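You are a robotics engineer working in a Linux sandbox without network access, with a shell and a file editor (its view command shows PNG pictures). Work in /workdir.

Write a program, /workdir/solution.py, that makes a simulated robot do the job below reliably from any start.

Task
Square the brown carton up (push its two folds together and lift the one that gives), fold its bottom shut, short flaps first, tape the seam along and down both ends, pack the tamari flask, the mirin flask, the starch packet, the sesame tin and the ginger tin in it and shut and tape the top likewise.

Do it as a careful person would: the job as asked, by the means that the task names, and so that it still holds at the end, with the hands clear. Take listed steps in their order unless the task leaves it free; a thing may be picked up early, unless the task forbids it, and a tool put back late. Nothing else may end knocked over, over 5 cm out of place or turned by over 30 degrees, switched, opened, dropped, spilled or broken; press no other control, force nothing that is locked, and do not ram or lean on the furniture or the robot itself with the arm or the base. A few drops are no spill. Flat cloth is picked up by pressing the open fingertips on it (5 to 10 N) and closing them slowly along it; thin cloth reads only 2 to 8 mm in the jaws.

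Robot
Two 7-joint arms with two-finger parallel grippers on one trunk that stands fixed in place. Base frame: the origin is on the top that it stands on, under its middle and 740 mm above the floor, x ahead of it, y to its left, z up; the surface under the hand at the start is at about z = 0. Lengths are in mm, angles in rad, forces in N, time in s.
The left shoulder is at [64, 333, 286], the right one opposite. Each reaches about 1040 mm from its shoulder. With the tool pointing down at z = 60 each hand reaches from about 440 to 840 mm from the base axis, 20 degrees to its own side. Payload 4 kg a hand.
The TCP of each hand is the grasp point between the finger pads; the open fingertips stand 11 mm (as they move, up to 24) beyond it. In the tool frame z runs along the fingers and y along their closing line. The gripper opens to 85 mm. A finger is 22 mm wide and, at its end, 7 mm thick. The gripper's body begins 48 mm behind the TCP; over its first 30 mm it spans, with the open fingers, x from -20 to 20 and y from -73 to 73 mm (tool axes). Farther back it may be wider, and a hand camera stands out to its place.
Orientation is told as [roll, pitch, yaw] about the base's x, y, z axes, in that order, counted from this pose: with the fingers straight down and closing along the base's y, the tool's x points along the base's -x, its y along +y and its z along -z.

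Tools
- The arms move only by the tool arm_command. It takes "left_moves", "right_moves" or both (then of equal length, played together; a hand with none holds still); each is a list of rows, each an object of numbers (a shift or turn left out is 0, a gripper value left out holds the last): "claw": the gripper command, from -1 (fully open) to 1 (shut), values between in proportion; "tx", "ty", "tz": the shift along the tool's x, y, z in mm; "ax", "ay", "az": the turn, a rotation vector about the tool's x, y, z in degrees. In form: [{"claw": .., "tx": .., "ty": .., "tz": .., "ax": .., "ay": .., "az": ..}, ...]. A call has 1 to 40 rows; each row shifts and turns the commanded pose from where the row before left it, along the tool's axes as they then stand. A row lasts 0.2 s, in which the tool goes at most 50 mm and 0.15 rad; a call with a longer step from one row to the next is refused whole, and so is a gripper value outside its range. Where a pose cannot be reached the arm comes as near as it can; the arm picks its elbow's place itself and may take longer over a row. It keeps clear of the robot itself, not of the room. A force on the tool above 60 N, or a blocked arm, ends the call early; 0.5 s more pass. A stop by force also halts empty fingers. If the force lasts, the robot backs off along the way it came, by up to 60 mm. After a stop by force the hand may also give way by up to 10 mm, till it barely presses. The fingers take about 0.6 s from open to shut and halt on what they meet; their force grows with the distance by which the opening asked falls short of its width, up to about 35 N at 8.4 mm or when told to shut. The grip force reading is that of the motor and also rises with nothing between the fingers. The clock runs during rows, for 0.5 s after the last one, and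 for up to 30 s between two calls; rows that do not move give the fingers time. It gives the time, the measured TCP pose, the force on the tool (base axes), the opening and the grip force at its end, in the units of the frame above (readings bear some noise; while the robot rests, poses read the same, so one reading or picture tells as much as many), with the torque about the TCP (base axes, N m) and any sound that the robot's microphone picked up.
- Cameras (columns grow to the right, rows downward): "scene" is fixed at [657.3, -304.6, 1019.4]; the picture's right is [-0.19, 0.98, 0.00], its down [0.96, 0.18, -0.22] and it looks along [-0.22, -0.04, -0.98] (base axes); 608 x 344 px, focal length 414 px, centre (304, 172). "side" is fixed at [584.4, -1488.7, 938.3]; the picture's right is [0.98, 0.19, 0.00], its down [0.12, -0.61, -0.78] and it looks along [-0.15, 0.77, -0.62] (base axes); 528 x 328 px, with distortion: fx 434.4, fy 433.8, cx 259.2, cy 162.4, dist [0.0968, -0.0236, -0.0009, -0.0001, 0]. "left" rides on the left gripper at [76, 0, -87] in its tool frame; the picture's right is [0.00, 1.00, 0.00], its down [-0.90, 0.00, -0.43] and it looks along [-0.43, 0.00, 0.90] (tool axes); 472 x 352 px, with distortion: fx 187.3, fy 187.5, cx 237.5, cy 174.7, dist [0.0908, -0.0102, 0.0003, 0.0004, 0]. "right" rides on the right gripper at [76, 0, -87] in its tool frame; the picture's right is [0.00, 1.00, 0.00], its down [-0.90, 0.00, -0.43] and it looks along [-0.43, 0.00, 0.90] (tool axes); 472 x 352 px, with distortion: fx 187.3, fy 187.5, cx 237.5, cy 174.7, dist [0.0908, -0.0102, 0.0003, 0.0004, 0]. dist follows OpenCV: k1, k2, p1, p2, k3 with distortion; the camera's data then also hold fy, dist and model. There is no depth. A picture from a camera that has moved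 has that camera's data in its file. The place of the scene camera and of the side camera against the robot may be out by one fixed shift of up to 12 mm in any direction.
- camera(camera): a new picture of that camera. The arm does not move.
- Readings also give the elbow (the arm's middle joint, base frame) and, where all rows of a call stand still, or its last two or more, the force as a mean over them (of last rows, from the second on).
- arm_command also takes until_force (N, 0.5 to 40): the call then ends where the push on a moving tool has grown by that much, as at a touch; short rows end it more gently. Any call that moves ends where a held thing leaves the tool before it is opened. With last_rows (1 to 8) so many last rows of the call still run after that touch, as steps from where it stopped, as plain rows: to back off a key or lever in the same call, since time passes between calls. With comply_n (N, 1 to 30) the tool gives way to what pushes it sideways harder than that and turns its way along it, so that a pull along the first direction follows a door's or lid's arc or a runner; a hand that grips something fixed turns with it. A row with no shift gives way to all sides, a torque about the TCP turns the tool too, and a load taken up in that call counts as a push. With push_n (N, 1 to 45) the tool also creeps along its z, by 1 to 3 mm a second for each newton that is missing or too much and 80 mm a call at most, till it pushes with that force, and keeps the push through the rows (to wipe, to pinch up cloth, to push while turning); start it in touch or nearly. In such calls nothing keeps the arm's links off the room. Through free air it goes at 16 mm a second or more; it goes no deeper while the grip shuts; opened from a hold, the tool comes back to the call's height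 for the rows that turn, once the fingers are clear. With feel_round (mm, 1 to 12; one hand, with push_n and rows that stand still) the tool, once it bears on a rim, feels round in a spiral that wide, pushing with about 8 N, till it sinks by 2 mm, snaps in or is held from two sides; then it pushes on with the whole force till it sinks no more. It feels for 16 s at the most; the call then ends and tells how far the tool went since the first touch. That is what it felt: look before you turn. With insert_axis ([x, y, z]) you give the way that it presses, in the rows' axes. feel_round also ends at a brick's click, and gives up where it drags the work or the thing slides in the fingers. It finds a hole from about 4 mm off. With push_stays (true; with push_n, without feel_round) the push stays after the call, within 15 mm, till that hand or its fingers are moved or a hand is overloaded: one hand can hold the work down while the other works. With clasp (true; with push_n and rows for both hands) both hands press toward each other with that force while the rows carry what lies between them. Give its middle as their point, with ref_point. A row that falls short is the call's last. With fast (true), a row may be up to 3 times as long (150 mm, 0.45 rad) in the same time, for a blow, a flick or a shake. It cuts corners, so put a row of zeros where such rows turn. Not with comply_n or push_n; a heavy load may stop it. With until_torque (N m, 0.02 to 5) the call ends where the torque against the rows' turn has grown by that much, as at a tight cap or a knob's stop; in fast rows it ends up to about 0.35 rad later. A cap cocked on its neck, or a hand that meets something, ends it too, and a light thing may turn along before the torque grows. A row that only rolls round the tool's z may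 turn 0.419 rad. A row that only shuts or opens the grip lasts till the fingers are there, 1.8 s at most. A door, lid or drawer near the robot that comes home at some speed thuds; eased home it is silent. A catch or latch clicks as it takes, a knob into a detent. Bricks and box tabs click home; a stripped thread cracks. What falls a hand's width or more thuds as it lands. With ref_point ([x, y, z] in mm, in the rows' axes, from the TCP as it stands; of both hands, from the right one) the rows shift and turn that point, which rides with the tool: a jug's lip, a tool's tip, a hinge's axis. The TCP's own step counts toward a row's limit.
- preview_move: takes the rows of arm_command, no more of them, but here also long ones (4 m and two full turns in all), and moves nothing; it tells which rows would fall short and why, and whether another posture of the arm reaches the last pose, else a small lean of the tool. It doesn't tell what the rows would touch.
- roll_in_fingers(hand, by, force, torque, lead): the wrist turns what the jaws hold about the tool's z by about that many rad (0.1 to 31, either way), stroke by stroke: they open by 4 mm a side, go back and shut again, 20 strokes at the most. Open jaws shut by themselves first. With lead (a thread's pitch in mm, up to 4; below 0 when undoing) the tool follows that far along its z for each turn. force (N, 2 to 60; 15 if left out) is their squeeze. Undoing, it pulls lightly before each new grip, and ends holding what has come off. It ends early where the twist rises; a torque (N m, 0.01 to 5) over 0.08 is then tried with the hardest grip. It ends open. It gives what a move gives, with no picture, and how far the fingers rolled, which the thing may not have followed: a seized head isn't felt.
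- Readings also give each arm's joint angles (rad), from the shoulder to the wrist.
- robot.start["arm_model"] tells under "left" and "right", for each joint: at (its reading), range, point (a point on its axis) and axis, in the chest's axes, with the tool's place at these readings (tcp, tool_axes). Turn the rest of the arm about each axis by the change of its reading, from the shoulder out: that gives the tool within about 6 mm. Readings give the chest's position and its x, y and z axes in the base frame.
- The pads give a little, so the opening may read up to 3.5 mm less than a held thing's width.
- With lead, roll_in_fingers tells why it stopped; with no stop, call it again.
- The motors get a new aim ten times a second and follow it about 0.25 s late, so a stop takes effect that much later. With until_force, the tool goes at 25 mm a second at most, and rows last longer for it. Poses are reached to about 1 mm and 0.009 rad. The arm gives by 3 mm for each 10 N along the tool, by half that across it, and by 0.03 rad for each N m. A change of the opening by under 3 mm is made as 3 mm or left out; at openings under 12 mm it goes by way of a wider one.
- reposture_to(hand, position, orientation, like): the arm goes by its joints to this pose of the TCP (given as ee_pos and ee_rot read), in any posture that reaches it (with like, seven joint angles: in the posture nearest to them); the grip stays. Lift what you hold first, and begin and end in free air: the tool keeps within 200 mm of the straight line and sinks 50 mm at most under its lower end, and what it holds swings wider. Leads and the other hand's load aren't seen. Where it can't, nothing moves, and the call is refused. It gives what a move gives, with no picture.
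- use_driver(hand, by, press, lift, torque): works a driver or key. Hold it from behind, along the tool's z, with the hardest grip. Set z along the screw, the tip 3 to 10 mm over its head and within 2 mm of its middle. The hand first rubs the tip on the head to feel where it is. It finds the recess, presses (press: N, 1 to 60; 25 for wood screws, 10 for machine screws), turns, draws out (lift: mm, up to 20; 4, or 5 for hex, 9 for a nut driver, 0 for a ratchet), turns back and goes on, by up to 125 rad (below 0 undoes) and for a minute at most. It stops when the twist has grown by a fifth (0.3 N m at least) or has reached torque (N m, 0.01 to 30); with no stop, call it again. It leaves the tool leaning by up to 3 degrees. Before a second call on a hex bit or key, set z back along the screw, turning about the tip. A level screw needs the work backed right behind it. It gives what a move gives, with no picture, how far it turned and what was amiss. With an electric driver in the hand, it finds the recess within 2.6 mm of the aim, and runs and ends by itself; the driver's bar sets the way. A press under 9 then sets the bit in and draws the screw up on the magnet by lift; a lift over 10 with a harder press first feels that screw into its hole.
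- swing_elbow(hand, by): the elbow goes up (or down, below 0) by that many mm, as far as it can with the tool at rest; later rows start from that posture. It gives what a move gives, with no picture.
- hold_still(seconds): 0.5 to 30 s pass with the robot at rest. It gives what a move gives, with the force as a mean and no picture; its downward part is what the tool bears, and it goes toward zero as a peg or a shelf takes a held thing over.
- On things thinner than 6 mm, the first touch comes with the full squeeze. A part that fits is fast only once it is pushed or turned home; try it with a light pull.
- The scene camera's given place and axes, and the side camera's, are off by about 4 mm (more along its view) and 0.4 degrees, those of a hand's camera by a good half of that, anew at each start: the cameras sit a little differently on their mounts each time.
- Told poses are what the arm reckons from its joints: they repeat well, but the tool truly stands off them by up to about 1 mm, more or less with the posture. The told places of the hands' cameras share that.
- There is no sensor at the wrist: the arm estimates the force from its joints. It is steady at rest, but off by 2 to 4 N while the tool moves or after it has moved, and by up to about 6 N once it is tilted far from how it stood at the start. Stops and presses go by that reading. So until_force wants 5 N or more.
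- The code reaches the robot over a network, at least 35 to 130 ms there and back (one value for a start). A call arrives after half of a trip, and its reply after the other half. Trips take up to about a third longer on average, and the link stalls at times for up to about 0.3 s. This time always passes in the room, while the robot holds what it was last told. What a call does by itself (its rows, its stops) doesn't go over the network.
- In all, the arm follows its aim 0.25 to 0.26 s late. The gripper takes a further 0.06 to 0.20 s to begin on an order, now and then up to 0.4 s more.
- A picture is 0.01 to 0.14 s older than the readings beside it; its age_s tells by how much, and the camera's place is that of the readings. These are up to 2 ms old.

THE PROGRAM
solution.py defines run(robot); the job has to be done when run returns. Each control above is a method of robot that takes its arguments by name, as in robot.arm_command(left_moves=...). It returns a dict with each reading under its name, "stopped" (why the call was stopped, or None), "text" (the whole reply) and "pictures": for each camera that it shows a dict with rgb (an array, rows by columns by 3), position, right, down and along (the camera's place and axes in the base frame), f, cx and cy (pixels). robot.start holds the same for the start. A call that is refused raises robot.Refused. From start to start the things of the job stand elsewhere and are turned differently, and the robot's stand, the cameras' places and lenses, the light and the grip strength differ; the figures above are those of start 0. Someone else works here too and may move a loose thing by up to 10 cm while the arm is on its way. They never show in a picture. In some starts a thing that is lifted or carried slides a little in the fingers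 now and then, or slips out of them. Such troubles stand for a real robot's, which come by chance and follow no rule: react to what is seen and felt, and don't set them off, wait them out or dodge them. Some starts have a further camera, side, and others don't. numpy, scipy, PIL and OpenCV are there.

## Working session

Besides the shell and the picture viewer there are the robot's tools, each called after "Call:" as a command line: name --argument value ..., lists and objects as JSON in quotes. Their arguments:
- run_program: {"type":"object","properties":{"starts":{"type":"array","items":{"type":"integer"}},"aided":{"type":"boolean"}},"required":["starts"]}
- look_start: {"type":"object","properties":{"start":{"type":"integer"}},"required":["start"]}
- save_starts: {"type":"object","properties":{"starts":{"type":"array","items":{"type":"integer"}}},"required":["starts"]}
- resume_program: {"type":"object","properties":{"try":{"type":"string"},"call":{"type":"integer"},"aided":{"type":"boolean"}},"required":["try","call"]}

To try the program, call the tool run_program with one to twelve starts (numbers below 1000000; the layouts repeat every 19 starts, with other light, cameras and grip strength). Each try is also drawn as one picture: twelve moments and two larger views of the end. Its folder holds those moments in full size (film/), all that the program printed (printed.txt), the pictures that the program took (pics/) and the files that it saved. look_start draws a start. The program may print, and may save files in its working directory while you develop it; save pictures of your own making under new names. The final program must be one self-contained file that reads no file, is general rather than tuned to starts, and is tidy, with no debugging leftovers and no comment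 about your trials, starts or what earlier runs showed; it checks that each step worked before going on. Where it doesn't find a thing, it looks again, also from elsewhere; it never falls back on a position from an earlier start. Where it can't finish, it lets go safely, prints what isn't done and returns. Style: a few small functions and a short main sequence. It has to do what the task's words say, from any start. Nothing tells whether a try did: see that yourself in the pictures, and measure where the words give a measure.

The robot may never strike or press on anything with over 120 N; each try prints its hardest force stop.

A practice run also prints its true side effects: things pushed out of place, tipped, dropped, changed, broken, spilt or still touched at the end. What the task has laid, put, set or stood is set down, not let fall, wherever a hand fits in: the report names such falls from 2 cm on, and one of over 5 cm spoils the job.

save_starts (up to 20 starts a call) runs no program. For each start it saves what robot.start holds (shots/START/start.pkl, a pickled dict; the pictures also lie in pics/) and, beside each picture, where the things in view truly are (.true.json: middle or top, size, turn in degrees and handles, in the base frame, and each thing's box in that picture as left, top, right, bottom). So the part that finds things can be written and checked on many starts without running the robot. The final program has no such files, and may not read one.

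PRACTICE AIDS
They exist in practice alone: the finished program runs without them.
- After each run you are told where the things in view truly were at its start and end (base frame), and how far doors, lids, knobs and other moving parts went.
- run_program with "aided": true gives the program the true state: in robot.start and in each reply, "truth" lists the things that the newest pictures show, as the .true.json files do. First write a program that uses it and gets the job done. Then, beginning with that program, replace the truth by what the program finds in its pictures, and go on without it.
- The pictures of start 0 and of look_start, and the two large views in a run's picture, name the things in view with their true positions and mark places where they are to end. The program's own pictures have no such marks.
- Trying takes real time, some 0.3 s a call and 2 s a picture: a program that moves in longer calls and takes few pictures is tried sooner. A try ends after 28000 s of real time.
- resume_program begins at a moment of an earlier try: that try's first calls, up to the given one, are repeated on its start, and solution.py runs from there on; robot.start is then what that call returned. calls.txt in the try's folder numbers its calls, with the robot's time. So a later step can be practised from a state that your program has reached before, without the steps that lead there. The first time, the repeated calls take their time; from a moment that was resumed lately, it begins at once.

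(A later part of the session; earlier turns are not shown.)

View /workdir/v/m.png

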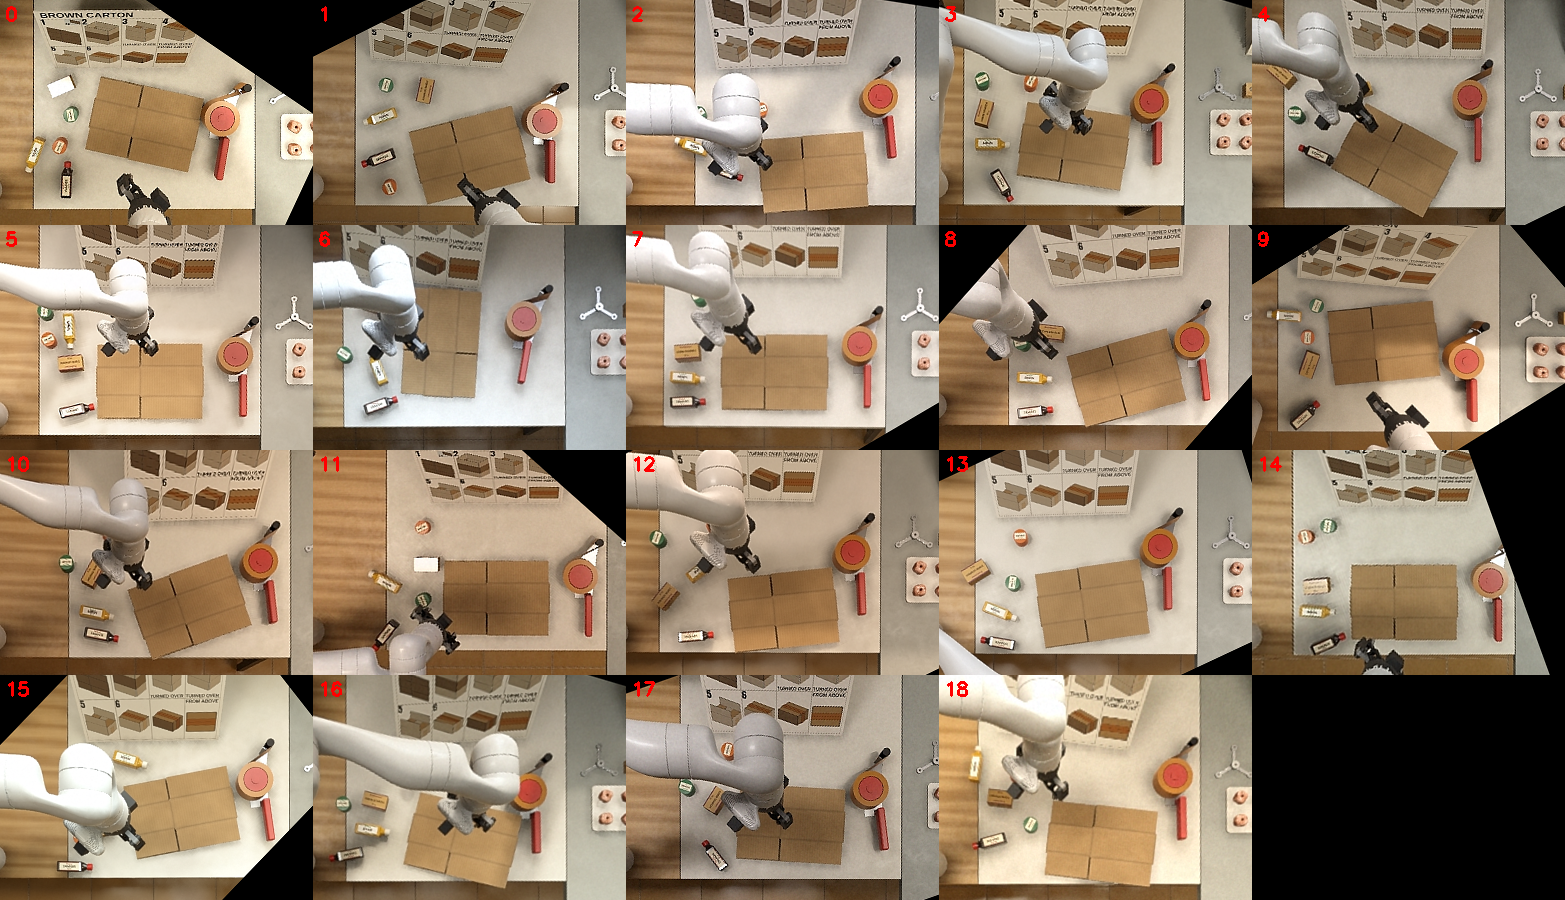

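```bash
cd /workdir; ls; wc -l *.py; cat lib.py
```

```text
__pycache__
dry.py
dv.py
lib.py
mont.py
pics
plan.py
runs
shots
solution.py
start0
steps.py
t1.py
t2.py
t3.py
t4.py
t5.py
t6.py
util.py
v
   11 dry.py
    6 dv.py
  176 lib.py
   15 mont.py
  154 plan.py
    5 solution.py
  219 steps.py
   28 t1.py
   23 t2.py
   23 t3.py
   10 t4.py
    8 t5.py
   32 t6.py
   51 util.py
  761 total
"""development helpers"""
import numpy as np, cv2, time, pickle, os
from scipy.spatial.transform import Rotation as Rot
np.set_printoptions(precision=1,suppress=True,linewidth=200)
R0=np.diag([-1.,1,-1]); X,Y,Z=np.eye(3)
HANDS=('left','right')
def unit(v): v=np.asarray(v,float); return v/np.linalg.norm(v)
def pose(p,R=np.eye(3)):
    T=np.eye(4); T[:3,:3]=R; T[:3,3]=p; return T
def shift(*p): return pose(np.ravel(p))
def turn(axis,deg,about=(0,0,0)):
    R=Rot.from_rotvec(unit(axis)*np.radians(deg)).as_matrix(); a=np.asarray(about,float)
    return pose(a-R@a,R)
def aim(p,z,x=None,y=None):
    z=unit(z)
    if x is None: x=np.cross(y,z)
    x=unit(np.asarray(x,float)-z*np.dot(x,z))
    return pose(p,np.column_stack([x,np.cross(z,x),z]))
inv=np.linalg.inv
def at(T,p): return np.asarray(p,float)@T[:3,:3].T+T[:3,3]
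def blend(A,B,s):
    rv=Rot.from_matrix(A[:3,:3].T@B[:3,:3]).as_rotvec()
    return pose(A[:3,3]+s*(B[:3,3]-A[:3,3]),A[:3,:3]@Rot.from_rotvec(rv*s).as_matrix())
def gap(A,B): return np.linalg.norm(A[:3,3]-B[:3,3]), Rot.from_matrix(A[:3,:3].T@B[:3,:3]).magnitude()
def claw_for(w): return float(np.clip(1-2*w/85,-1,1))
TABLE=turn(Z,-45)

class Arm:
    def __init__(s,m,chest=(0,0,286)):
        s.q0=np.array(m['at']); s.rng=np.array(m['range']); s.pt=np.array(m['point'])+chest; s.ax=np.array([unit(a) for a in m['axis']])
        s.T0=aim(np.array(m['tcp'])+chest,m['tool_axes'][2],m['tool_axes'][0])
        s.K=[np.array([[0,-a[2],a[1]],[a[2],0,-a[0]],[-a[1],a[0],0]]) for a in s.ax]
    def fk(s,q):
        R=np.eye(3); t=np.zeros(3); P=[];A=[]
        for i in range(7):
            P.append(R@s.pt[i]+t); A.append(R@s.ax[i]); d=q[i]-s.q0[i]; K=s.K[i]
            Ri=np.eye(3)+np.sin(d)*K+(1-np.cos(d))*K@K
            t=t+R@(s.pt[i]-Ri@s.pt[i]); R=R@Ri
        return pose(t,R)@s.T0,np.array(P),np.array(A)
    def ik(s,T,q,n=60,rest=None):
        q=np.array(q,float)
        for _ in range(n):
            F,P,A=s.fk(q)
            e=np.r_[(T[:3,3]-F[:3,3])/300,Rot.from_matrix(T[:3,:3]@F[:3,:3].T).as_rotvec()]
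            if np.abs(e).max()<1e-3: return q,True
            J=np.vstack([np.cross(A,F[:3,3]-P).T/300,A.T])
            free=np.ones(7)
            for k in range(2):
                Jw=J*free
                d=Jw.T@np.linalg.solve(Jw@Jw.T+1e-3*np.eye(6),e)
                d*=min(1,.4/np.abs(d).max())
                hit=((q+d<s.rng[:,0]+.03)&(d<0))|((q+d>s.rng[:,1]-.03)&(d>0))
                if not hit.any(): break
                free=free*~hit
            q=np.clip(q+d,s.rng[:,0]+.03,s.rng[:,1]-.03)
        return q,False

class Bot:
    def __init__(s,robot):
        s.robot=robot; s.r=robot.start; s.truth={}; s.note(robot.start)
        s.cmd={h:s.tool(h) for h in HANDS}; s.real=type(robot).__name__!='Fake'
        if s.real: s.save('start')
        m=robot.start.get('arm_model') or pickle.load(open('/workdir/shots/0/start.pkl','rb'))['arm_model']
        s.arm={h:Arm(m[h]) for h in HANDS}
    def save(s,n): pickle.dump({k:v for k,v in s.r.items() if k!='pictures'},open(n+'.state','wb'))
    def note(s,r):
        for t in r.get('truth',[]): s.truth[t['name']]=t
        s.fresh={t['name'] for t in r.get('truth',[])}
    def tool(s,h): return pose(s.r[h+'_ee_pos'],Rot.from_euler('xyz',s.r[h+'_ee_rot']).as_matrix()@R0)
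    def q(s,h): return np.array(s.r[h+'_joint angles'])
    def force(s,h): return np.array(s.r[h+'_force'])
    def width(s,h): return s.r[h+'_gripper_width']
    def show(s,tag,hands=HANDS,F=np.eye(4)):
        o=f"[{s.r['t']:.0f}] {tag}:"
        for h in hands:
            d,a=gap(s.tool(h),s.cmd[h])
            o+=f" {h[0].upper()} p{at(inv(F),s.tool(h)[:3,3])} e{d:.1f}/{np.degrees(a):.1f} F{s.force(h)@F[:3,:3]} w{s.width(h):.1f}"
        extra=[l for l in s.r['text'].split('\n') if not l.startswith(('t:','heard','left_','right_','chest','left joints','right joints'))]
        print(o,*[e[:130] for e in extra if 'so far' not in e])
    def move(s,left=None,right=None,step=45,ang=.14,claw=None,wait=0,**kw):
        """left/right: pose or list of poses, played together"""
        paths={h:(p if isinstance(p,list) else [p]) for h,p in zip(HANDS,(left,right)) if p is not None}
        n=max(len(p) for p in paths.values())
        for p in paths.values(): p+= [p[-1]]*(n-len(p))
        seq={h:[s.cmd[h]] for h in paths}
        for i in range(n):
            k=1
            for h in paths:
                d,a=gap(seq[h][-1],paths[h][i]); k=max(k,int(np.ceil(d/step)),int(np.ceil(a/ang)))
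            for h in paths:
                A=seq[h][-1]; seq[h]+=[blend(A,paths[h][i],(j+1)/k) for j in range(k)]
        for h in seq: seq[h]+=[seq[h][-1]]*wait
        N=len(seq[h])-1
        for a in range(0,N,40):
            b=min(N,a+40); args={}
            for h in seq:
                rows=[]
                for A,B in zip(seq[h][a:b],seq[h][a+1:b+1]):
                    D=inv(A)@B; v=np.r_[D[:3,3],np.degrees(Rot.from_matrix(D[:3,:3]).as_rotvec())]
                    rows.append(dict(zip(('tx','ty','tz','ax','ay','az'),map(float,v))))
                if claw and h in claw: rows[0]['claw']=claw_for(claw[h])
                args[h+'_moves']=rows
            q0={h:s.q(h) for h in seq}; s.r=s.robot.arm_command(**args,**kw); s.note(s.r)
            for l in s.r['text'].split('\n'):
                if l.startswith('heard'): print('      ',l)
            if s.real:
                with open('paths.log','ab') as f: pickle.dump([(h,q0[h],seq[h][a:b+1],s.q(h)) for h in seq],f)
            for h in seq: s.cmd[h]=seq[h][b]
            if s.r['stopped'] or any(k in kw for k in ('push_n','comply_n')):
                for h in (HANDS if s.r['stopped'] else seq): s.cmd[h]=s.tool(h)
            if s.r['stopped'] and 'blocked' in s.r['stopped']: s.show('BLOCKED'); raise RuntimeError('blocked')
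            if s.r['stopped'] and 'left the tool' in s.r['stopped'] and not any(s.width(h)>15 and s.r[h+'_grip_force']>10 for h in seq):
                print('   (left the tool)'); return s.move(**{h:seq[h][-1] for h in seq},step=step,ang=ang,**kw)
            if s.r['stopped']: return False
            if 'out of reach' in s.r['text']:
                for h in seq: s.cmd[h]=s.tool(h)
                s.show('SHORT'); print([s.q(h).round(2).tolist() for h in seq]); raise RuntimeError('short')
        return True
    def go(s,h,T,w=None,**kw): return s.move(**{h:T},claw=None if w is None else {h:w},**kw)
    def grip(s,h,w): return s.go(h,s.cmd[h],w)
    def repose(s,h,T,like=None):
        kw={} if like is None else {'like':[float(a) for a in like]}
        s.r=s.robot.reposture_to(hand=h,position=[float(a) for a in T[:3,3]],orientation=[float(a) for a in Rot.from_matrix(T[:3,:3]@R0).as_euler('xyz')],**kw)
        s.cmd[h]=T if not s.r['stopped'] else s.tool(h)
    def pic(s,c,name=None):
        r=s.robot.camera(camera=c); s.note(r); p=r['pictures'][c]
        if name: cv2.imwrite(name+'.png',p['rgb'][:,:,::-1]); pickle.dump(p,open(name+'.pkl','wb'))
        return p
    def carton(s,F=np.eye(4)):
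        c=s.truth.get('brown carton',{}); 
        print('   carton',at(inv(F),c.get('centre',[0,0,0])),c.get('size'),'yaw',c.get('yaw'),'tilt',c.get('tilt'),'' if 'brown carton' in s.fresh else 'STALE',
              ' '.join(''.join(w[0] for w in n.split()[2:])+'=%.0f'%t['now'] for n,t in sorted(s.truth.items()) if 'now' in t and 'carton' in n and n in s.fresh))
    def posture(s,h,T,q7=None):
        """elbow-up posture for a pose, by IK from a few seeds"""
        A=s.arm[h]; d=T[:3,3]-300*T[:3,2]-A.pt[1]; head=np.arctan2(d[1],d[0])
        best=None
        for q5 in (0,1.5,-1.5):
          for q6 in (1.2,-1.):
            for k in ((-2,0,2) if q7 is None else (q7,)):
                q,ok=A.ik(T,[head*(1 if h=='right' else -1),.6,0,1.4,q5,q6,k])
                c=abs(q[2])*2+abs(q[4])*.5+abs(q[6])*.2
                if ok and (best is None or c<best[0]): best=(c,q)
        return None if best is None else best[1]
    def to(s,h,T,q7=None):
        q=s.posture(h,T,q7); s.repose(h,T,q); s.show('repose',[h]); print('    want',None if q is None else q.round(2).tolist(),'got',s.q(h).round(2).tolist())
CAM=pose([76,0,-87],np.array([[0,1,0],[-.902,0,-.431],[-.431,0,.902]]).T)
def look(eye,target,down):
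    """tool pose that puts the hand camera at eye, looking at target, picture's down near 'down'"""
    return aim(eye,np.array(target,float)-eye,y=down)@inv(CAM)
def tip(w): return 24-57*(1-np.sqrt(1-((w/2-5)/57)**2))
def flat_frame(b):
    c=b.truth['brown carton inside']
    return pose([*c['top'][:2],0])@turn(Z,c['yaw'])@shift(70,42,0)
ROLLER=np.array([142.,-50.5,0])
def gun_at(F,x,z,alpha):
    """gun pose: roller centre at (x,0,z) of F, nose toward F's +x, handle raised by alpha"""
    return F@shift(x,0,z)@turn(Y,alpha)@aim([0,0,0],-Y,x=X)@shift(-ROLLER)
def gun_hand(x,z,a): return shift(x,-17,z)@turn(Y,-a)@aim([0,0,0],-Z,x=X)
def gun_in_hand(b,h='right'):
    if not b.real: return gun_hand(-55,0,43)
    b.pic(h); t=b.truth['red tape gun']; c,k=at(inv(b.tool(h)),[t['centre'],t['handles'][0]])
    d=c-k; a=np.degrees(np.arctan2(d[2],d[0])); H=gun_hand(0,0,a); e=-at(H,c)
    print('in hand',e,'angle %.1f'%a,'d',d); return gun_hand(e[0],e[2],a)
def true_frame(b):
    """front wall's middle; x toward the right wall, y toward the top flaps, z inward"""
    t=b.truth; y=-unit(t['brown carton left wall']['axis'] if 'brown carton left wall' in b.fresh else t['brown carton back wall']['axis'])
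    for n,s in (('front top',1),('front bottom',-1),('back bottom',1),('back top',-1)):
        if f'brown carton {n} flap' in b.fresh: x=s*unit(t[f'brown carton {n} flap']['axis']); break
    return aim(t['brown carton']['centre'],np.cross(x,y),x=x)
def panels(K,th):
    """frames of the four walls (middle of the board; y toward the top flaps, z inward) of a tube with middle K"""
    d=70*np.array([np.cos(np.radians(th)),0,np.sin(np.radians(th))])
    return {n:K@shift(p)@turn(Y,-a)@shift(0,0,-2) for n,p,a in (('front',-d,0),('right',100*X,th),('back',d,180),('left',-100*X,180+th))}
def flap(W,ang,long=True,end=-1):
    """frame on a flap's hinge: y along the flap, z inward"""
    return W@turn(Z,0 if end>0 else 180)@shift(0,48 if long else 44,0)@turn(X,ang)
```

```bash
cd /workdir; cat plan.py; cat dry.py; cat dv.py; cat util.py
```

```text
"""offline kinematics, clearances, a fake robot and a viewer"""
from lib import *
MODEL=pickle.load(open('/workdir/shots/0/start.pkl','rb'))['arm_model']
ARM={h:Arm(MODEL[h]) for h in HANDS}
SH={'left':np.array([60,330,286.]),'right':np.array([60,-330,286.])}
def wrap(a): return (a+np.pi)%(2*np.pi)-np.pi
def Rz(a): c,s=np.cos(a),np.sin(a); return np.array([[c,-s,0],[s,c,0],[0,0,1]])
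def Ry(a): c,s=np.cos(a),np.sin(a); return np.array([[c,0,s],[0,1,0],[-s,0,c]])
def srs(h,T,swivel=0,flip=1):
    """closed form of the ideal arm"""
    W=T[:3,3]-309.5*T[:3,2]-SH[h]; d=np.linalg.norm(W)
    if not 240<d<734: return None
    n=W/d; up=unit(Z-n*n[2]); side=np.cross(n,up); a=(421**2-314.4**2+d*d)/(2*d)
    E=a*n+np.sqrt(421**2-a*a)*(up*np.cos(swivel)+side*np.sin(swivel))
    q1=np.arctan2(E[1],E[0]); q2=np.arccos(E[2]/421)
    if E[:2]@W[:2]<0: q1=wrap(q1+np.pi); q2=-q2
    R=Rz(q1)@Ry(q2); f=R.T@(W-E); q3=np.arctan2(f[1],f[0]); q4=np.arccos(f[2]/314.4)
    M=(R@Rz(q3)@Ry(q4)).T@T[:3,:3]@np.diag([-1,-1,1.])
    q6=flip*np.arccos(np.clip(M[2,2],-1,1)); q5=np.arctan2(flip*M[1,2],flip*M[0,2]); q7=np.arctan2(flip*M[2,1],-flip*M[2,0])
    g=1 if h=='left' else -1
    return np.array([-g*q1,q2,g*q3,q4,g*q5,q6,g*q7])
def jmargin(h,q):
    r=ARM[h].rng; return np.minimum(q-r[:,0],r[:,1]-q).min()
def seg(a,b,r,n): return [(*(a+(b-a)*s),r) for s in np.linspace(0,1,n)]
def hand_balls(w):
    t=tip(w); o=[]
    for s in (-1,1):
        for x in (-6,6):
            o+=[(x,s*(w/2+3.5),z,4.5) for z in (t-4,t-12,t-20)]+[(x,s*(w/2+8),t-32,8)]
        o+=[(0,s*(w/2+12),t-48,14),(0,s*(w*.2+40),-58,16),(0,s*(w*.12+46),-74,17)]
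    o+=[(0,0,-68,21),(0,0,-100,38),(0,0,-135,38),(76,0,-97,24),(50,0,-115,14),(-52,0,-118,24),(55,-25,-175,20),(55,25,-175,20)]
    return np.array(o,float)
GUN=np.array([(x,-17,0,16) for x in range(-140,-30,20)]+[(38+28*np.cos(a),10+28*np.sin(a),z,25) for a in np.arange(8)*np.pi/4 for z in (-5,5)]+[(x,y,z,12) for x,y in ((142,-50.5),(122,-35),(105,-25)) for z in (-17,0,17)],float)
HELD={'left':None,'right':None}
def hold(h,B,H=None): HELD[h]=None if B is None else np.c_[at(inv(H),B[:,:3]),B[:,3]]
def balls(h,q,w=0):
    T,P,A=ARM[h].fk(q); H=hand_balls(w)
    if HELD[h] is not None: H=np.vstack([H,HELD[h]])
    L=seg(P[1],P[3],50,9)+seg(P[3],P[5],46,7)[1:]+seg(P[5],at(T,[0,0,-160]),42,4)
    L+=[(*(P[k]+s*30*A[k]),42) for k in (3,) for s in (-1,1)]+[(*(P[5]+s*25*A[5]),36) for s in (-1,1)]
    return np.array(L),np.c_[at(T,H[:,:3]),H[:,3]]
def tab(P): return at(inv(TABLE),P)
def boxdist(P,lo,hi):
    d=np.maximum(np.maximum(lo-P,P-hi),-1e9); return np.linalg.norm(np.maximum(d,0),axis=-1)+np.minimum(d.max(-1),0)
FIXED={'wall':([-900,425,-100],[2000,900,2000]),'leaflet':([440,200,0],[1100,430,140]),'leaflet2':([440,260,0],[1100,430,270]),'cups':([-150,110,0],[60,230,110]),'goods':([370,-230,0],[750,170,42])}
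MAST=np.array(seg(np.array([0,0,30.]),np.array([0,0,130.]),60,3)+seg(np.array([0,0,130.]),np.array([-100,0,800.]),30,14))
COL={h:np.array(seg(SH[h]*[1,1,0],SH[h],48,6)) for h in HANDS}
def bb(A,B): return (np.linalg.norm(A[:,None,:3]-B[None,:,:3],axis=2)-A[:,None,3]-B[None,:,3]).min()
def clear(h,q,w=0,extra=None):
    L,H=balls(h,q,w); A=np.vstack([L,H]) if extra is None else np.vstack([L,H,extra]); P=tab(A[:,:3]); o={}
    for n,(lo,hi) in FIXED.items(): o[n]=(boxdist(P,np.array(lo),np.array(hi))-A[:,3]).min()
    big=(A[:,3]>13)&(P[:,1]>-270-A[:,3])
    o['table']=(A[big,2]-A[big,3]).min()
    o['mast']=bb(A,MAST); o['col']=bb(A[9:],COL[h]); o['self']=bb(A[len(L):],L[:8]); o['ocol']=bb(A,COL['left' if h=='right' else 'right'])
    return o
def best(h,T,w=0,q0=None,sw=np.radians([0,15,-15,30,-30,50,-50,70,-70]),skip=(),flips=(1,-1)):
    out=[]
    for s in sw:
        for f in flips:
            q=srs(h,T,s,f)
            if q is None: return None
            m=jmargin(h,q)
            if m<.05: continue
            c=min(v for k,v in clear(h,q,w).items() if k not in skip)
            if q0 is not None: c=min([c]+[v+10 for a in (.25,.5,.75) for k,v in clear(h,q0+(q-q0)*a,w).items() if k not in skip])
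            out.append((abs(s)*.5+max(0,.4-m)*3+max(0,50-c)/25+(0 if q0 is None else np.abs(q-q0).sum()*.05),q,m,c))
    return min(out,key=lambda a:a[0]) if out else None
def view(b,h,eye,target):
    """put the hand camera at eye, any roll"""
    o=[]
    for r in range(0,360,30):
        T=aim(eye,np.array(target,float)-eye,y=[.01,.02,-1])@turn(Z,r)@inv(CAM); k=best(h,T,85,b.q(h))
        if k and k[3]>10: o.append((k[0],r,T,k[1]))
    for c,r,T,q in sorted(o)[:4]:
        try: b.repose(h,T,q); return True
        except b.robot.Refused as e: print('view refused',q.round(2).tolist())
    print('no view'); return False
def goto(b,h,T,w=0,sw=0):
    q=srs(h,T,np.radians(sw))
    if q is None: raise RuntimeError('no posture')
    b.repose(h,T,q)
    if np.abs(b.q(h)-q).max()>.3: print('   goto',h,'want',q.round(2).tolist(),'got',b.q(h).round(2).tolist())
class Refused(Exception): pass
class Fake:
    Refused=Refused
    def __init__(s,state):
        s.q={h:np.array(state[h+'_joint angles']) for h in HANDS}; s.w={h:state[h+'_gripper_width'] for h in HANDS}; s.t=0; s.n=0
        s.T={h:ARM[h].fk(s.q[h])[0] for h in HANDS}; s.start=dict(s.reply(),arm_model=MODEL,truth=state.get('truth',[]),pictures=state.get('pictures',{})); s.log=[]; s.worst={}
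    def reply(s,text=''):
        r={'t':s.t,'stopped':None,'text':text,'pictures':{}}
        for h in HANDS:
            T=s.T[h]; r.update({h+'_ee_pos':T[:3,3],h+'_ee_rot':Rot.from_matrix(T[:3,:3]@R0).as_euler('xyz'),h+'_force':[0,0,0],h+'_wrist_torque':[0,0,0],h+'_gripper_width':s.w[h],h+'_joint angles':s.q[h]})
        return r
    def check(s,hands):
        for h in hands:
            c=clear(h,s.q[h],s.w[h]); c['joint']=jmargin(h,s.q[h])*100
            c['arms']=bb(*[np.vstack(balls(k,s.q[k],s.w[k])) for k in HANDS])
            for k,v in c.items():
                if v<s.worst.get((h,k),(25,))[0]: s.worst[h,k]=(v,s.q[h].round(2).tolist())
    def report(s):
        if s.worst: print('   !',s.n,'; '.join(f'{h[0]}.{k} {v[0]:.0f}'+(f' {v[1]}' if k=='joint' else '') for (h,k),v in s.worst.items()))
        s.worst={}; s.n+=1; s.log.append((dict(s.q),dict(s.w)))
    def arm_command(s,left_moves=None,right_moves=None,**kw):
        M={h:m for h,m in zip(HANDS,(left_moves,right_moves)) if m}; text=''
        for i in range(len(list(M.values())[0])):
            for h in M:
                r=M[h][i]; g=lambda *k:[r.get(a,0) for a in k]
                s.T[h]=s.T[h]@pose(g('tx','ty','tz'),Rot.from_rotvec(g('ax','ay','az'),degrees=True).as_matrix())
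                if 'claw' in r: s.w[h]=(1-r['claw'])*42.5
                s.q[h],ok=follow(h,s.T[h],s.q[h])
                if not ok: text='out of reach'
            s.check(M); s.t+=.2
        s.t+=.5; s.report(); return s.reply(text)
    def reposture_to(s,hand,position,orientation,like=None):
        T=pose(position,Rot.from_euler('xyz',orientation).as_matrix()@R0); q,ok=ARM[hand].ik(T,s.q[hand] if like is None else like)
        if not ok: raise Refused('no')
        q0=s.q[hand]
        for a in np.linspace(0,1,12): s.q[hand]=q0+(q-q0)*a; s.check([hand])
        s.T[hand]=T; s.t+=4; s.report(); return s.reply()
    def camera(s,camera): return dict(s.reply(),pictures={camera:{'rgb':np.zeros((4,4,3),np.uint8)}})
def draw(q,w,boxes=(),size=520,span=1100,centre=(300,150,250)):
    """top, front and right views in the table frame"""
    S=[(b,(90,90,90)) for b in np.vstack([MAST,*COL.values()])]
    for h,c in zip(HANDS,((255,160,120),(120,160,255))):
        L,H=balls(h,q[h],w[h]); S+=[(b,c) for b in L]+[(b,tuple(k*.6 for k in c)) for b in H]
    out=[]; k=size/span
    for e1,e2 in ((X,Y),(X,Z),(Y,Z)):
        im=np.full((size,size,3),255,np.uint8); px=lambda P:(int(size/2+k*(P-centre)@e1),int(size/2-k*(P-centre)@e2))
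        for b,c in sorted(S,key=lambda a:tab(a[0][:3])@np.cross(e1,e2)):
            cv2.circle(im,px(tab(b[:3])),int(b[3]*k),c,-1); cv2.circle(im,px(tab(b[:3])),int(b[3]*k),(60,60,60),1)
        for T,lo,hi in [(TABLE,*v) for v in FIXED.values()]+[(TABLE,(-900,-250,-20),(2000,425,0))]+list(boxes):
            C=tab(at(T,[[(lo,hi)[i>>a&1][a] for a in range(3)] for i in range(8)]))
            for i in range(8):
                for a in range(3):
                    if not i>>a&1: cv2.line(im,px(C[i]),px(C[i|1<<a]),(0,140,0),1)
        out.append(im)
    return np.hstack(out)
def glide(b,h,T,w=0,q=None):
    """follow the tool path of a straight joint move"""
    if q is None:
        k=best(h,T,w,b.q(h),skip=('goods',),flips=(np.sign(b.q(h)[5]),))
        if k is None: raise RuntimeError('no posture')
        q=k[1]
    q,ok=ARM[h].ik(T,q); q0=b.q(h); n=int(np.abs(q-q0).max()/.07)+1
    b.go(h,[ARM[h].fk(q0+(q-q0)*(i+1)/n)[0] for i in range(n-1)]+[T])
    if np.abs(b.q(h)-q).max()>.3: print('   glide',h,'want',q.round(2).tolist(),'got',b.q(h).round(2).tolist())
def pinch(Fl,x,d,lean=0,cam=1): return Fl@shift(x,d,0)@turn(Z,lean)@aim([0,0,0],-Y,x=cam*X)
FLAT=np.array([(x,y,0,8) for x in (-165,-85,0,85,165) for y in (-115,-40,40,115)],float)

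def follow(h,T,q,gain=0):
    """stand-in for the robot's own choice of elbow"""
    F,P,A=ARM[h].fk(q); n=np.linalg.svd(np.vstack([np.cross(A,F[:3,3]-P).T/300,A.T]))[2][-1]
    e=ARM[h].fk(q+.01*n)[1][3]-P[3]
    return ARM[h].ik(T,q+n*np.clip(gain*e[2]/2,-.05,.05),20)
import sys,runpy,os
from plan import *
from util import start,truth
# usage: dry.py start | state.pkl
a=sys.argv[1]; st=dict(start(int(a)),truth=list(truth(int(a)).values())) if a.isdigit() else pickle.load(open(a,'rb'))
f=Fake(st); os.makedirs('/tmp/dry',exist_ok=True); os.chdir('/tmp/dry')
Bot.pic=lambda *a,**k:None; Bot.carton=lambda *a,**k:None; Bot.show=lambda s,tag,*a,**k:print(tag,end=' ')
try: runpy.run_path('/workdir/solution.py')['run'](f)
except Exception as e:
    import traceback; print('ERR',repr(e),[(l.name,l.lineno) for l in traceback.extract_tb(e.__traceback__)[1:] if 'solution' in l.filename])
finally: pickle.dump(f.log,open('/tmp/dry/log.pkl','wb')); print('t',f.t)
import sys
from steps import *
G=pickle.load(open('/tmp/dry/log.pkl','rb')); ims=[]
for k in sys.argv[1:]:
    q,w=G[int(k)]; print(k,q[L].round(2).tolist(),q[R].round(2).tolist()); ims.append(draw(q,w,[(WORK,(-104,-74,0),(104,74,100))],size=420))
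cv2.imwrite('v/m.png',np.vstack(ims))
import pickle, json, cv2, numpy as np
def start(s): return pickle.load(open(f'/workdir/shots/{s}/start.pkl','rb'))
def truth(s):
    T={}
    for c in ('scene','side','left','right'):
        try:
            for t in json.load(open(f'/workdir/shots/{s}/pics/000_{c}.true.json'))['things']: T[t['name']]=t
        except FileNotFoundError: pass
    return T
def project(p,P):
    P=np.asarray(P,float)-np.asarray(p['position'])
    z=P@np.asarray(p['along']); z=np.where(z<1,np.nan,z)
    x=P@np.asarray(p['right'])/z; y=P@np.asarray(p['down'])/z
    if 'dist' in p:
        k1,k2,p1,p2,k3=p['dist']; r=x*x+y*y
        bad=r>4
        g=1+k1*r+k2*r*r+k3*r**3
        x,y=x*g+2*p1*x*y+p2*(r+2*x*x), y*g+p1*(r+2*y*y)+2*p2*x*y
        x=np.where(bad,np.nan,x)
    return np.stack([p['f']*x+p['cx'],p.get('fy',p['f'])*y+p['cy']],-1)
def ortho(p,x0,x1,y0,y1,z=0,res=2):
    xs=np.arange(x1,x0,-res); ys=np.arange(y1,y0,-res)
    X,Y=np.meshgrid(xs,ys,indexing='ij')
    uv=np.nan_to_num(project(p,np.stack([X,Y,np.full_like(X,z)],-1)),nan=-10).astype(np.float32)
    return cv2.remap(p['rgb'],uv[...,0],uv[...,1],cv2.INTER_CUBIC)
def loadpic(path):
    p=json.load(open(path.replace('.png','.json'))); p['rgb']=cv2.imread(path)[:,:,::-1].copy(); return p
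def rect(p,T,x0,x1,y0,y1,res=1,z=0):
    """plane z of frame T, x to the right, y up"""
    xs=np.arange(x0,x1,res); ys=np.arange(y1,y0,-res)
    Xg,Yg=np.meshgrid(xs,ys)
    P=np.stack([Xg,Yg,np.full_like(Xg,z,dtype=float)],-1)@T[:3,:3].T+T[:3,3]
    uv=np.nan_to_num(project(p,P),nan=-10).astype(np.float32)
    return cv2.remap(p['rgb'],uv[...,0],uv[...,1],cv2.INTER_CUBIC)[:,:,::-1].copy()
def grid(im,x0,x1,y0,y1,res,step=20):
    o=im.copy()
    for x in np.arange(np.ceil(x0/step)*step,x1,step):
        c=int(round((x-x0)/res)); cv2.line(o,(c,0),(c,im.shape[0]),(0,255,0),1)
    for y in np.arange(np.ceil(y0/step)*step,y1,step):
        r=int(round((y1-y)/res)); cv2.line(o,(0,r),(im.shape[1],r),(0,255,0),1)
    im=cv2.addWeighted(im,.7,o,.3,0)
    for x in np.arange(np.ceil(x0/step)*step,x1,step): cv2.putText(im,'%d'%x,(int((x-x0)/res),10),0,.35,(255,0,0),1)
    for y in np.arange(np.ceil(y0/step)*step,y1,step): cv2.putText(im,'%d'%y,(0,int((y1-y)/res)),0,.35,(255,0,0),1)
    return im
def pk(path): return pickle.load(open(path,'rb'))
def ray(p,uv):
    uv=np.asarray(uv,float).reshape(-1,1,2); K=np.array([[p['f'],0,p['cx']],[0,p.get('fy',p['f']),p['cy']],[0,0,1]])
    n=cv2.undistortPoints(uv,K,np.array(p.get('dist',[0]*5),float))[:,0]
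    return n[:,:1]*np.asarray(p['right'])+n[:,1:]*np.asarray(p['down'])+np.asarray(p['along'])
def onz(p,uv,z):
    d=ray(p,uv); o=np.asarray(p['position']); return o+d*((z-o[2])/d[:,2:])
```

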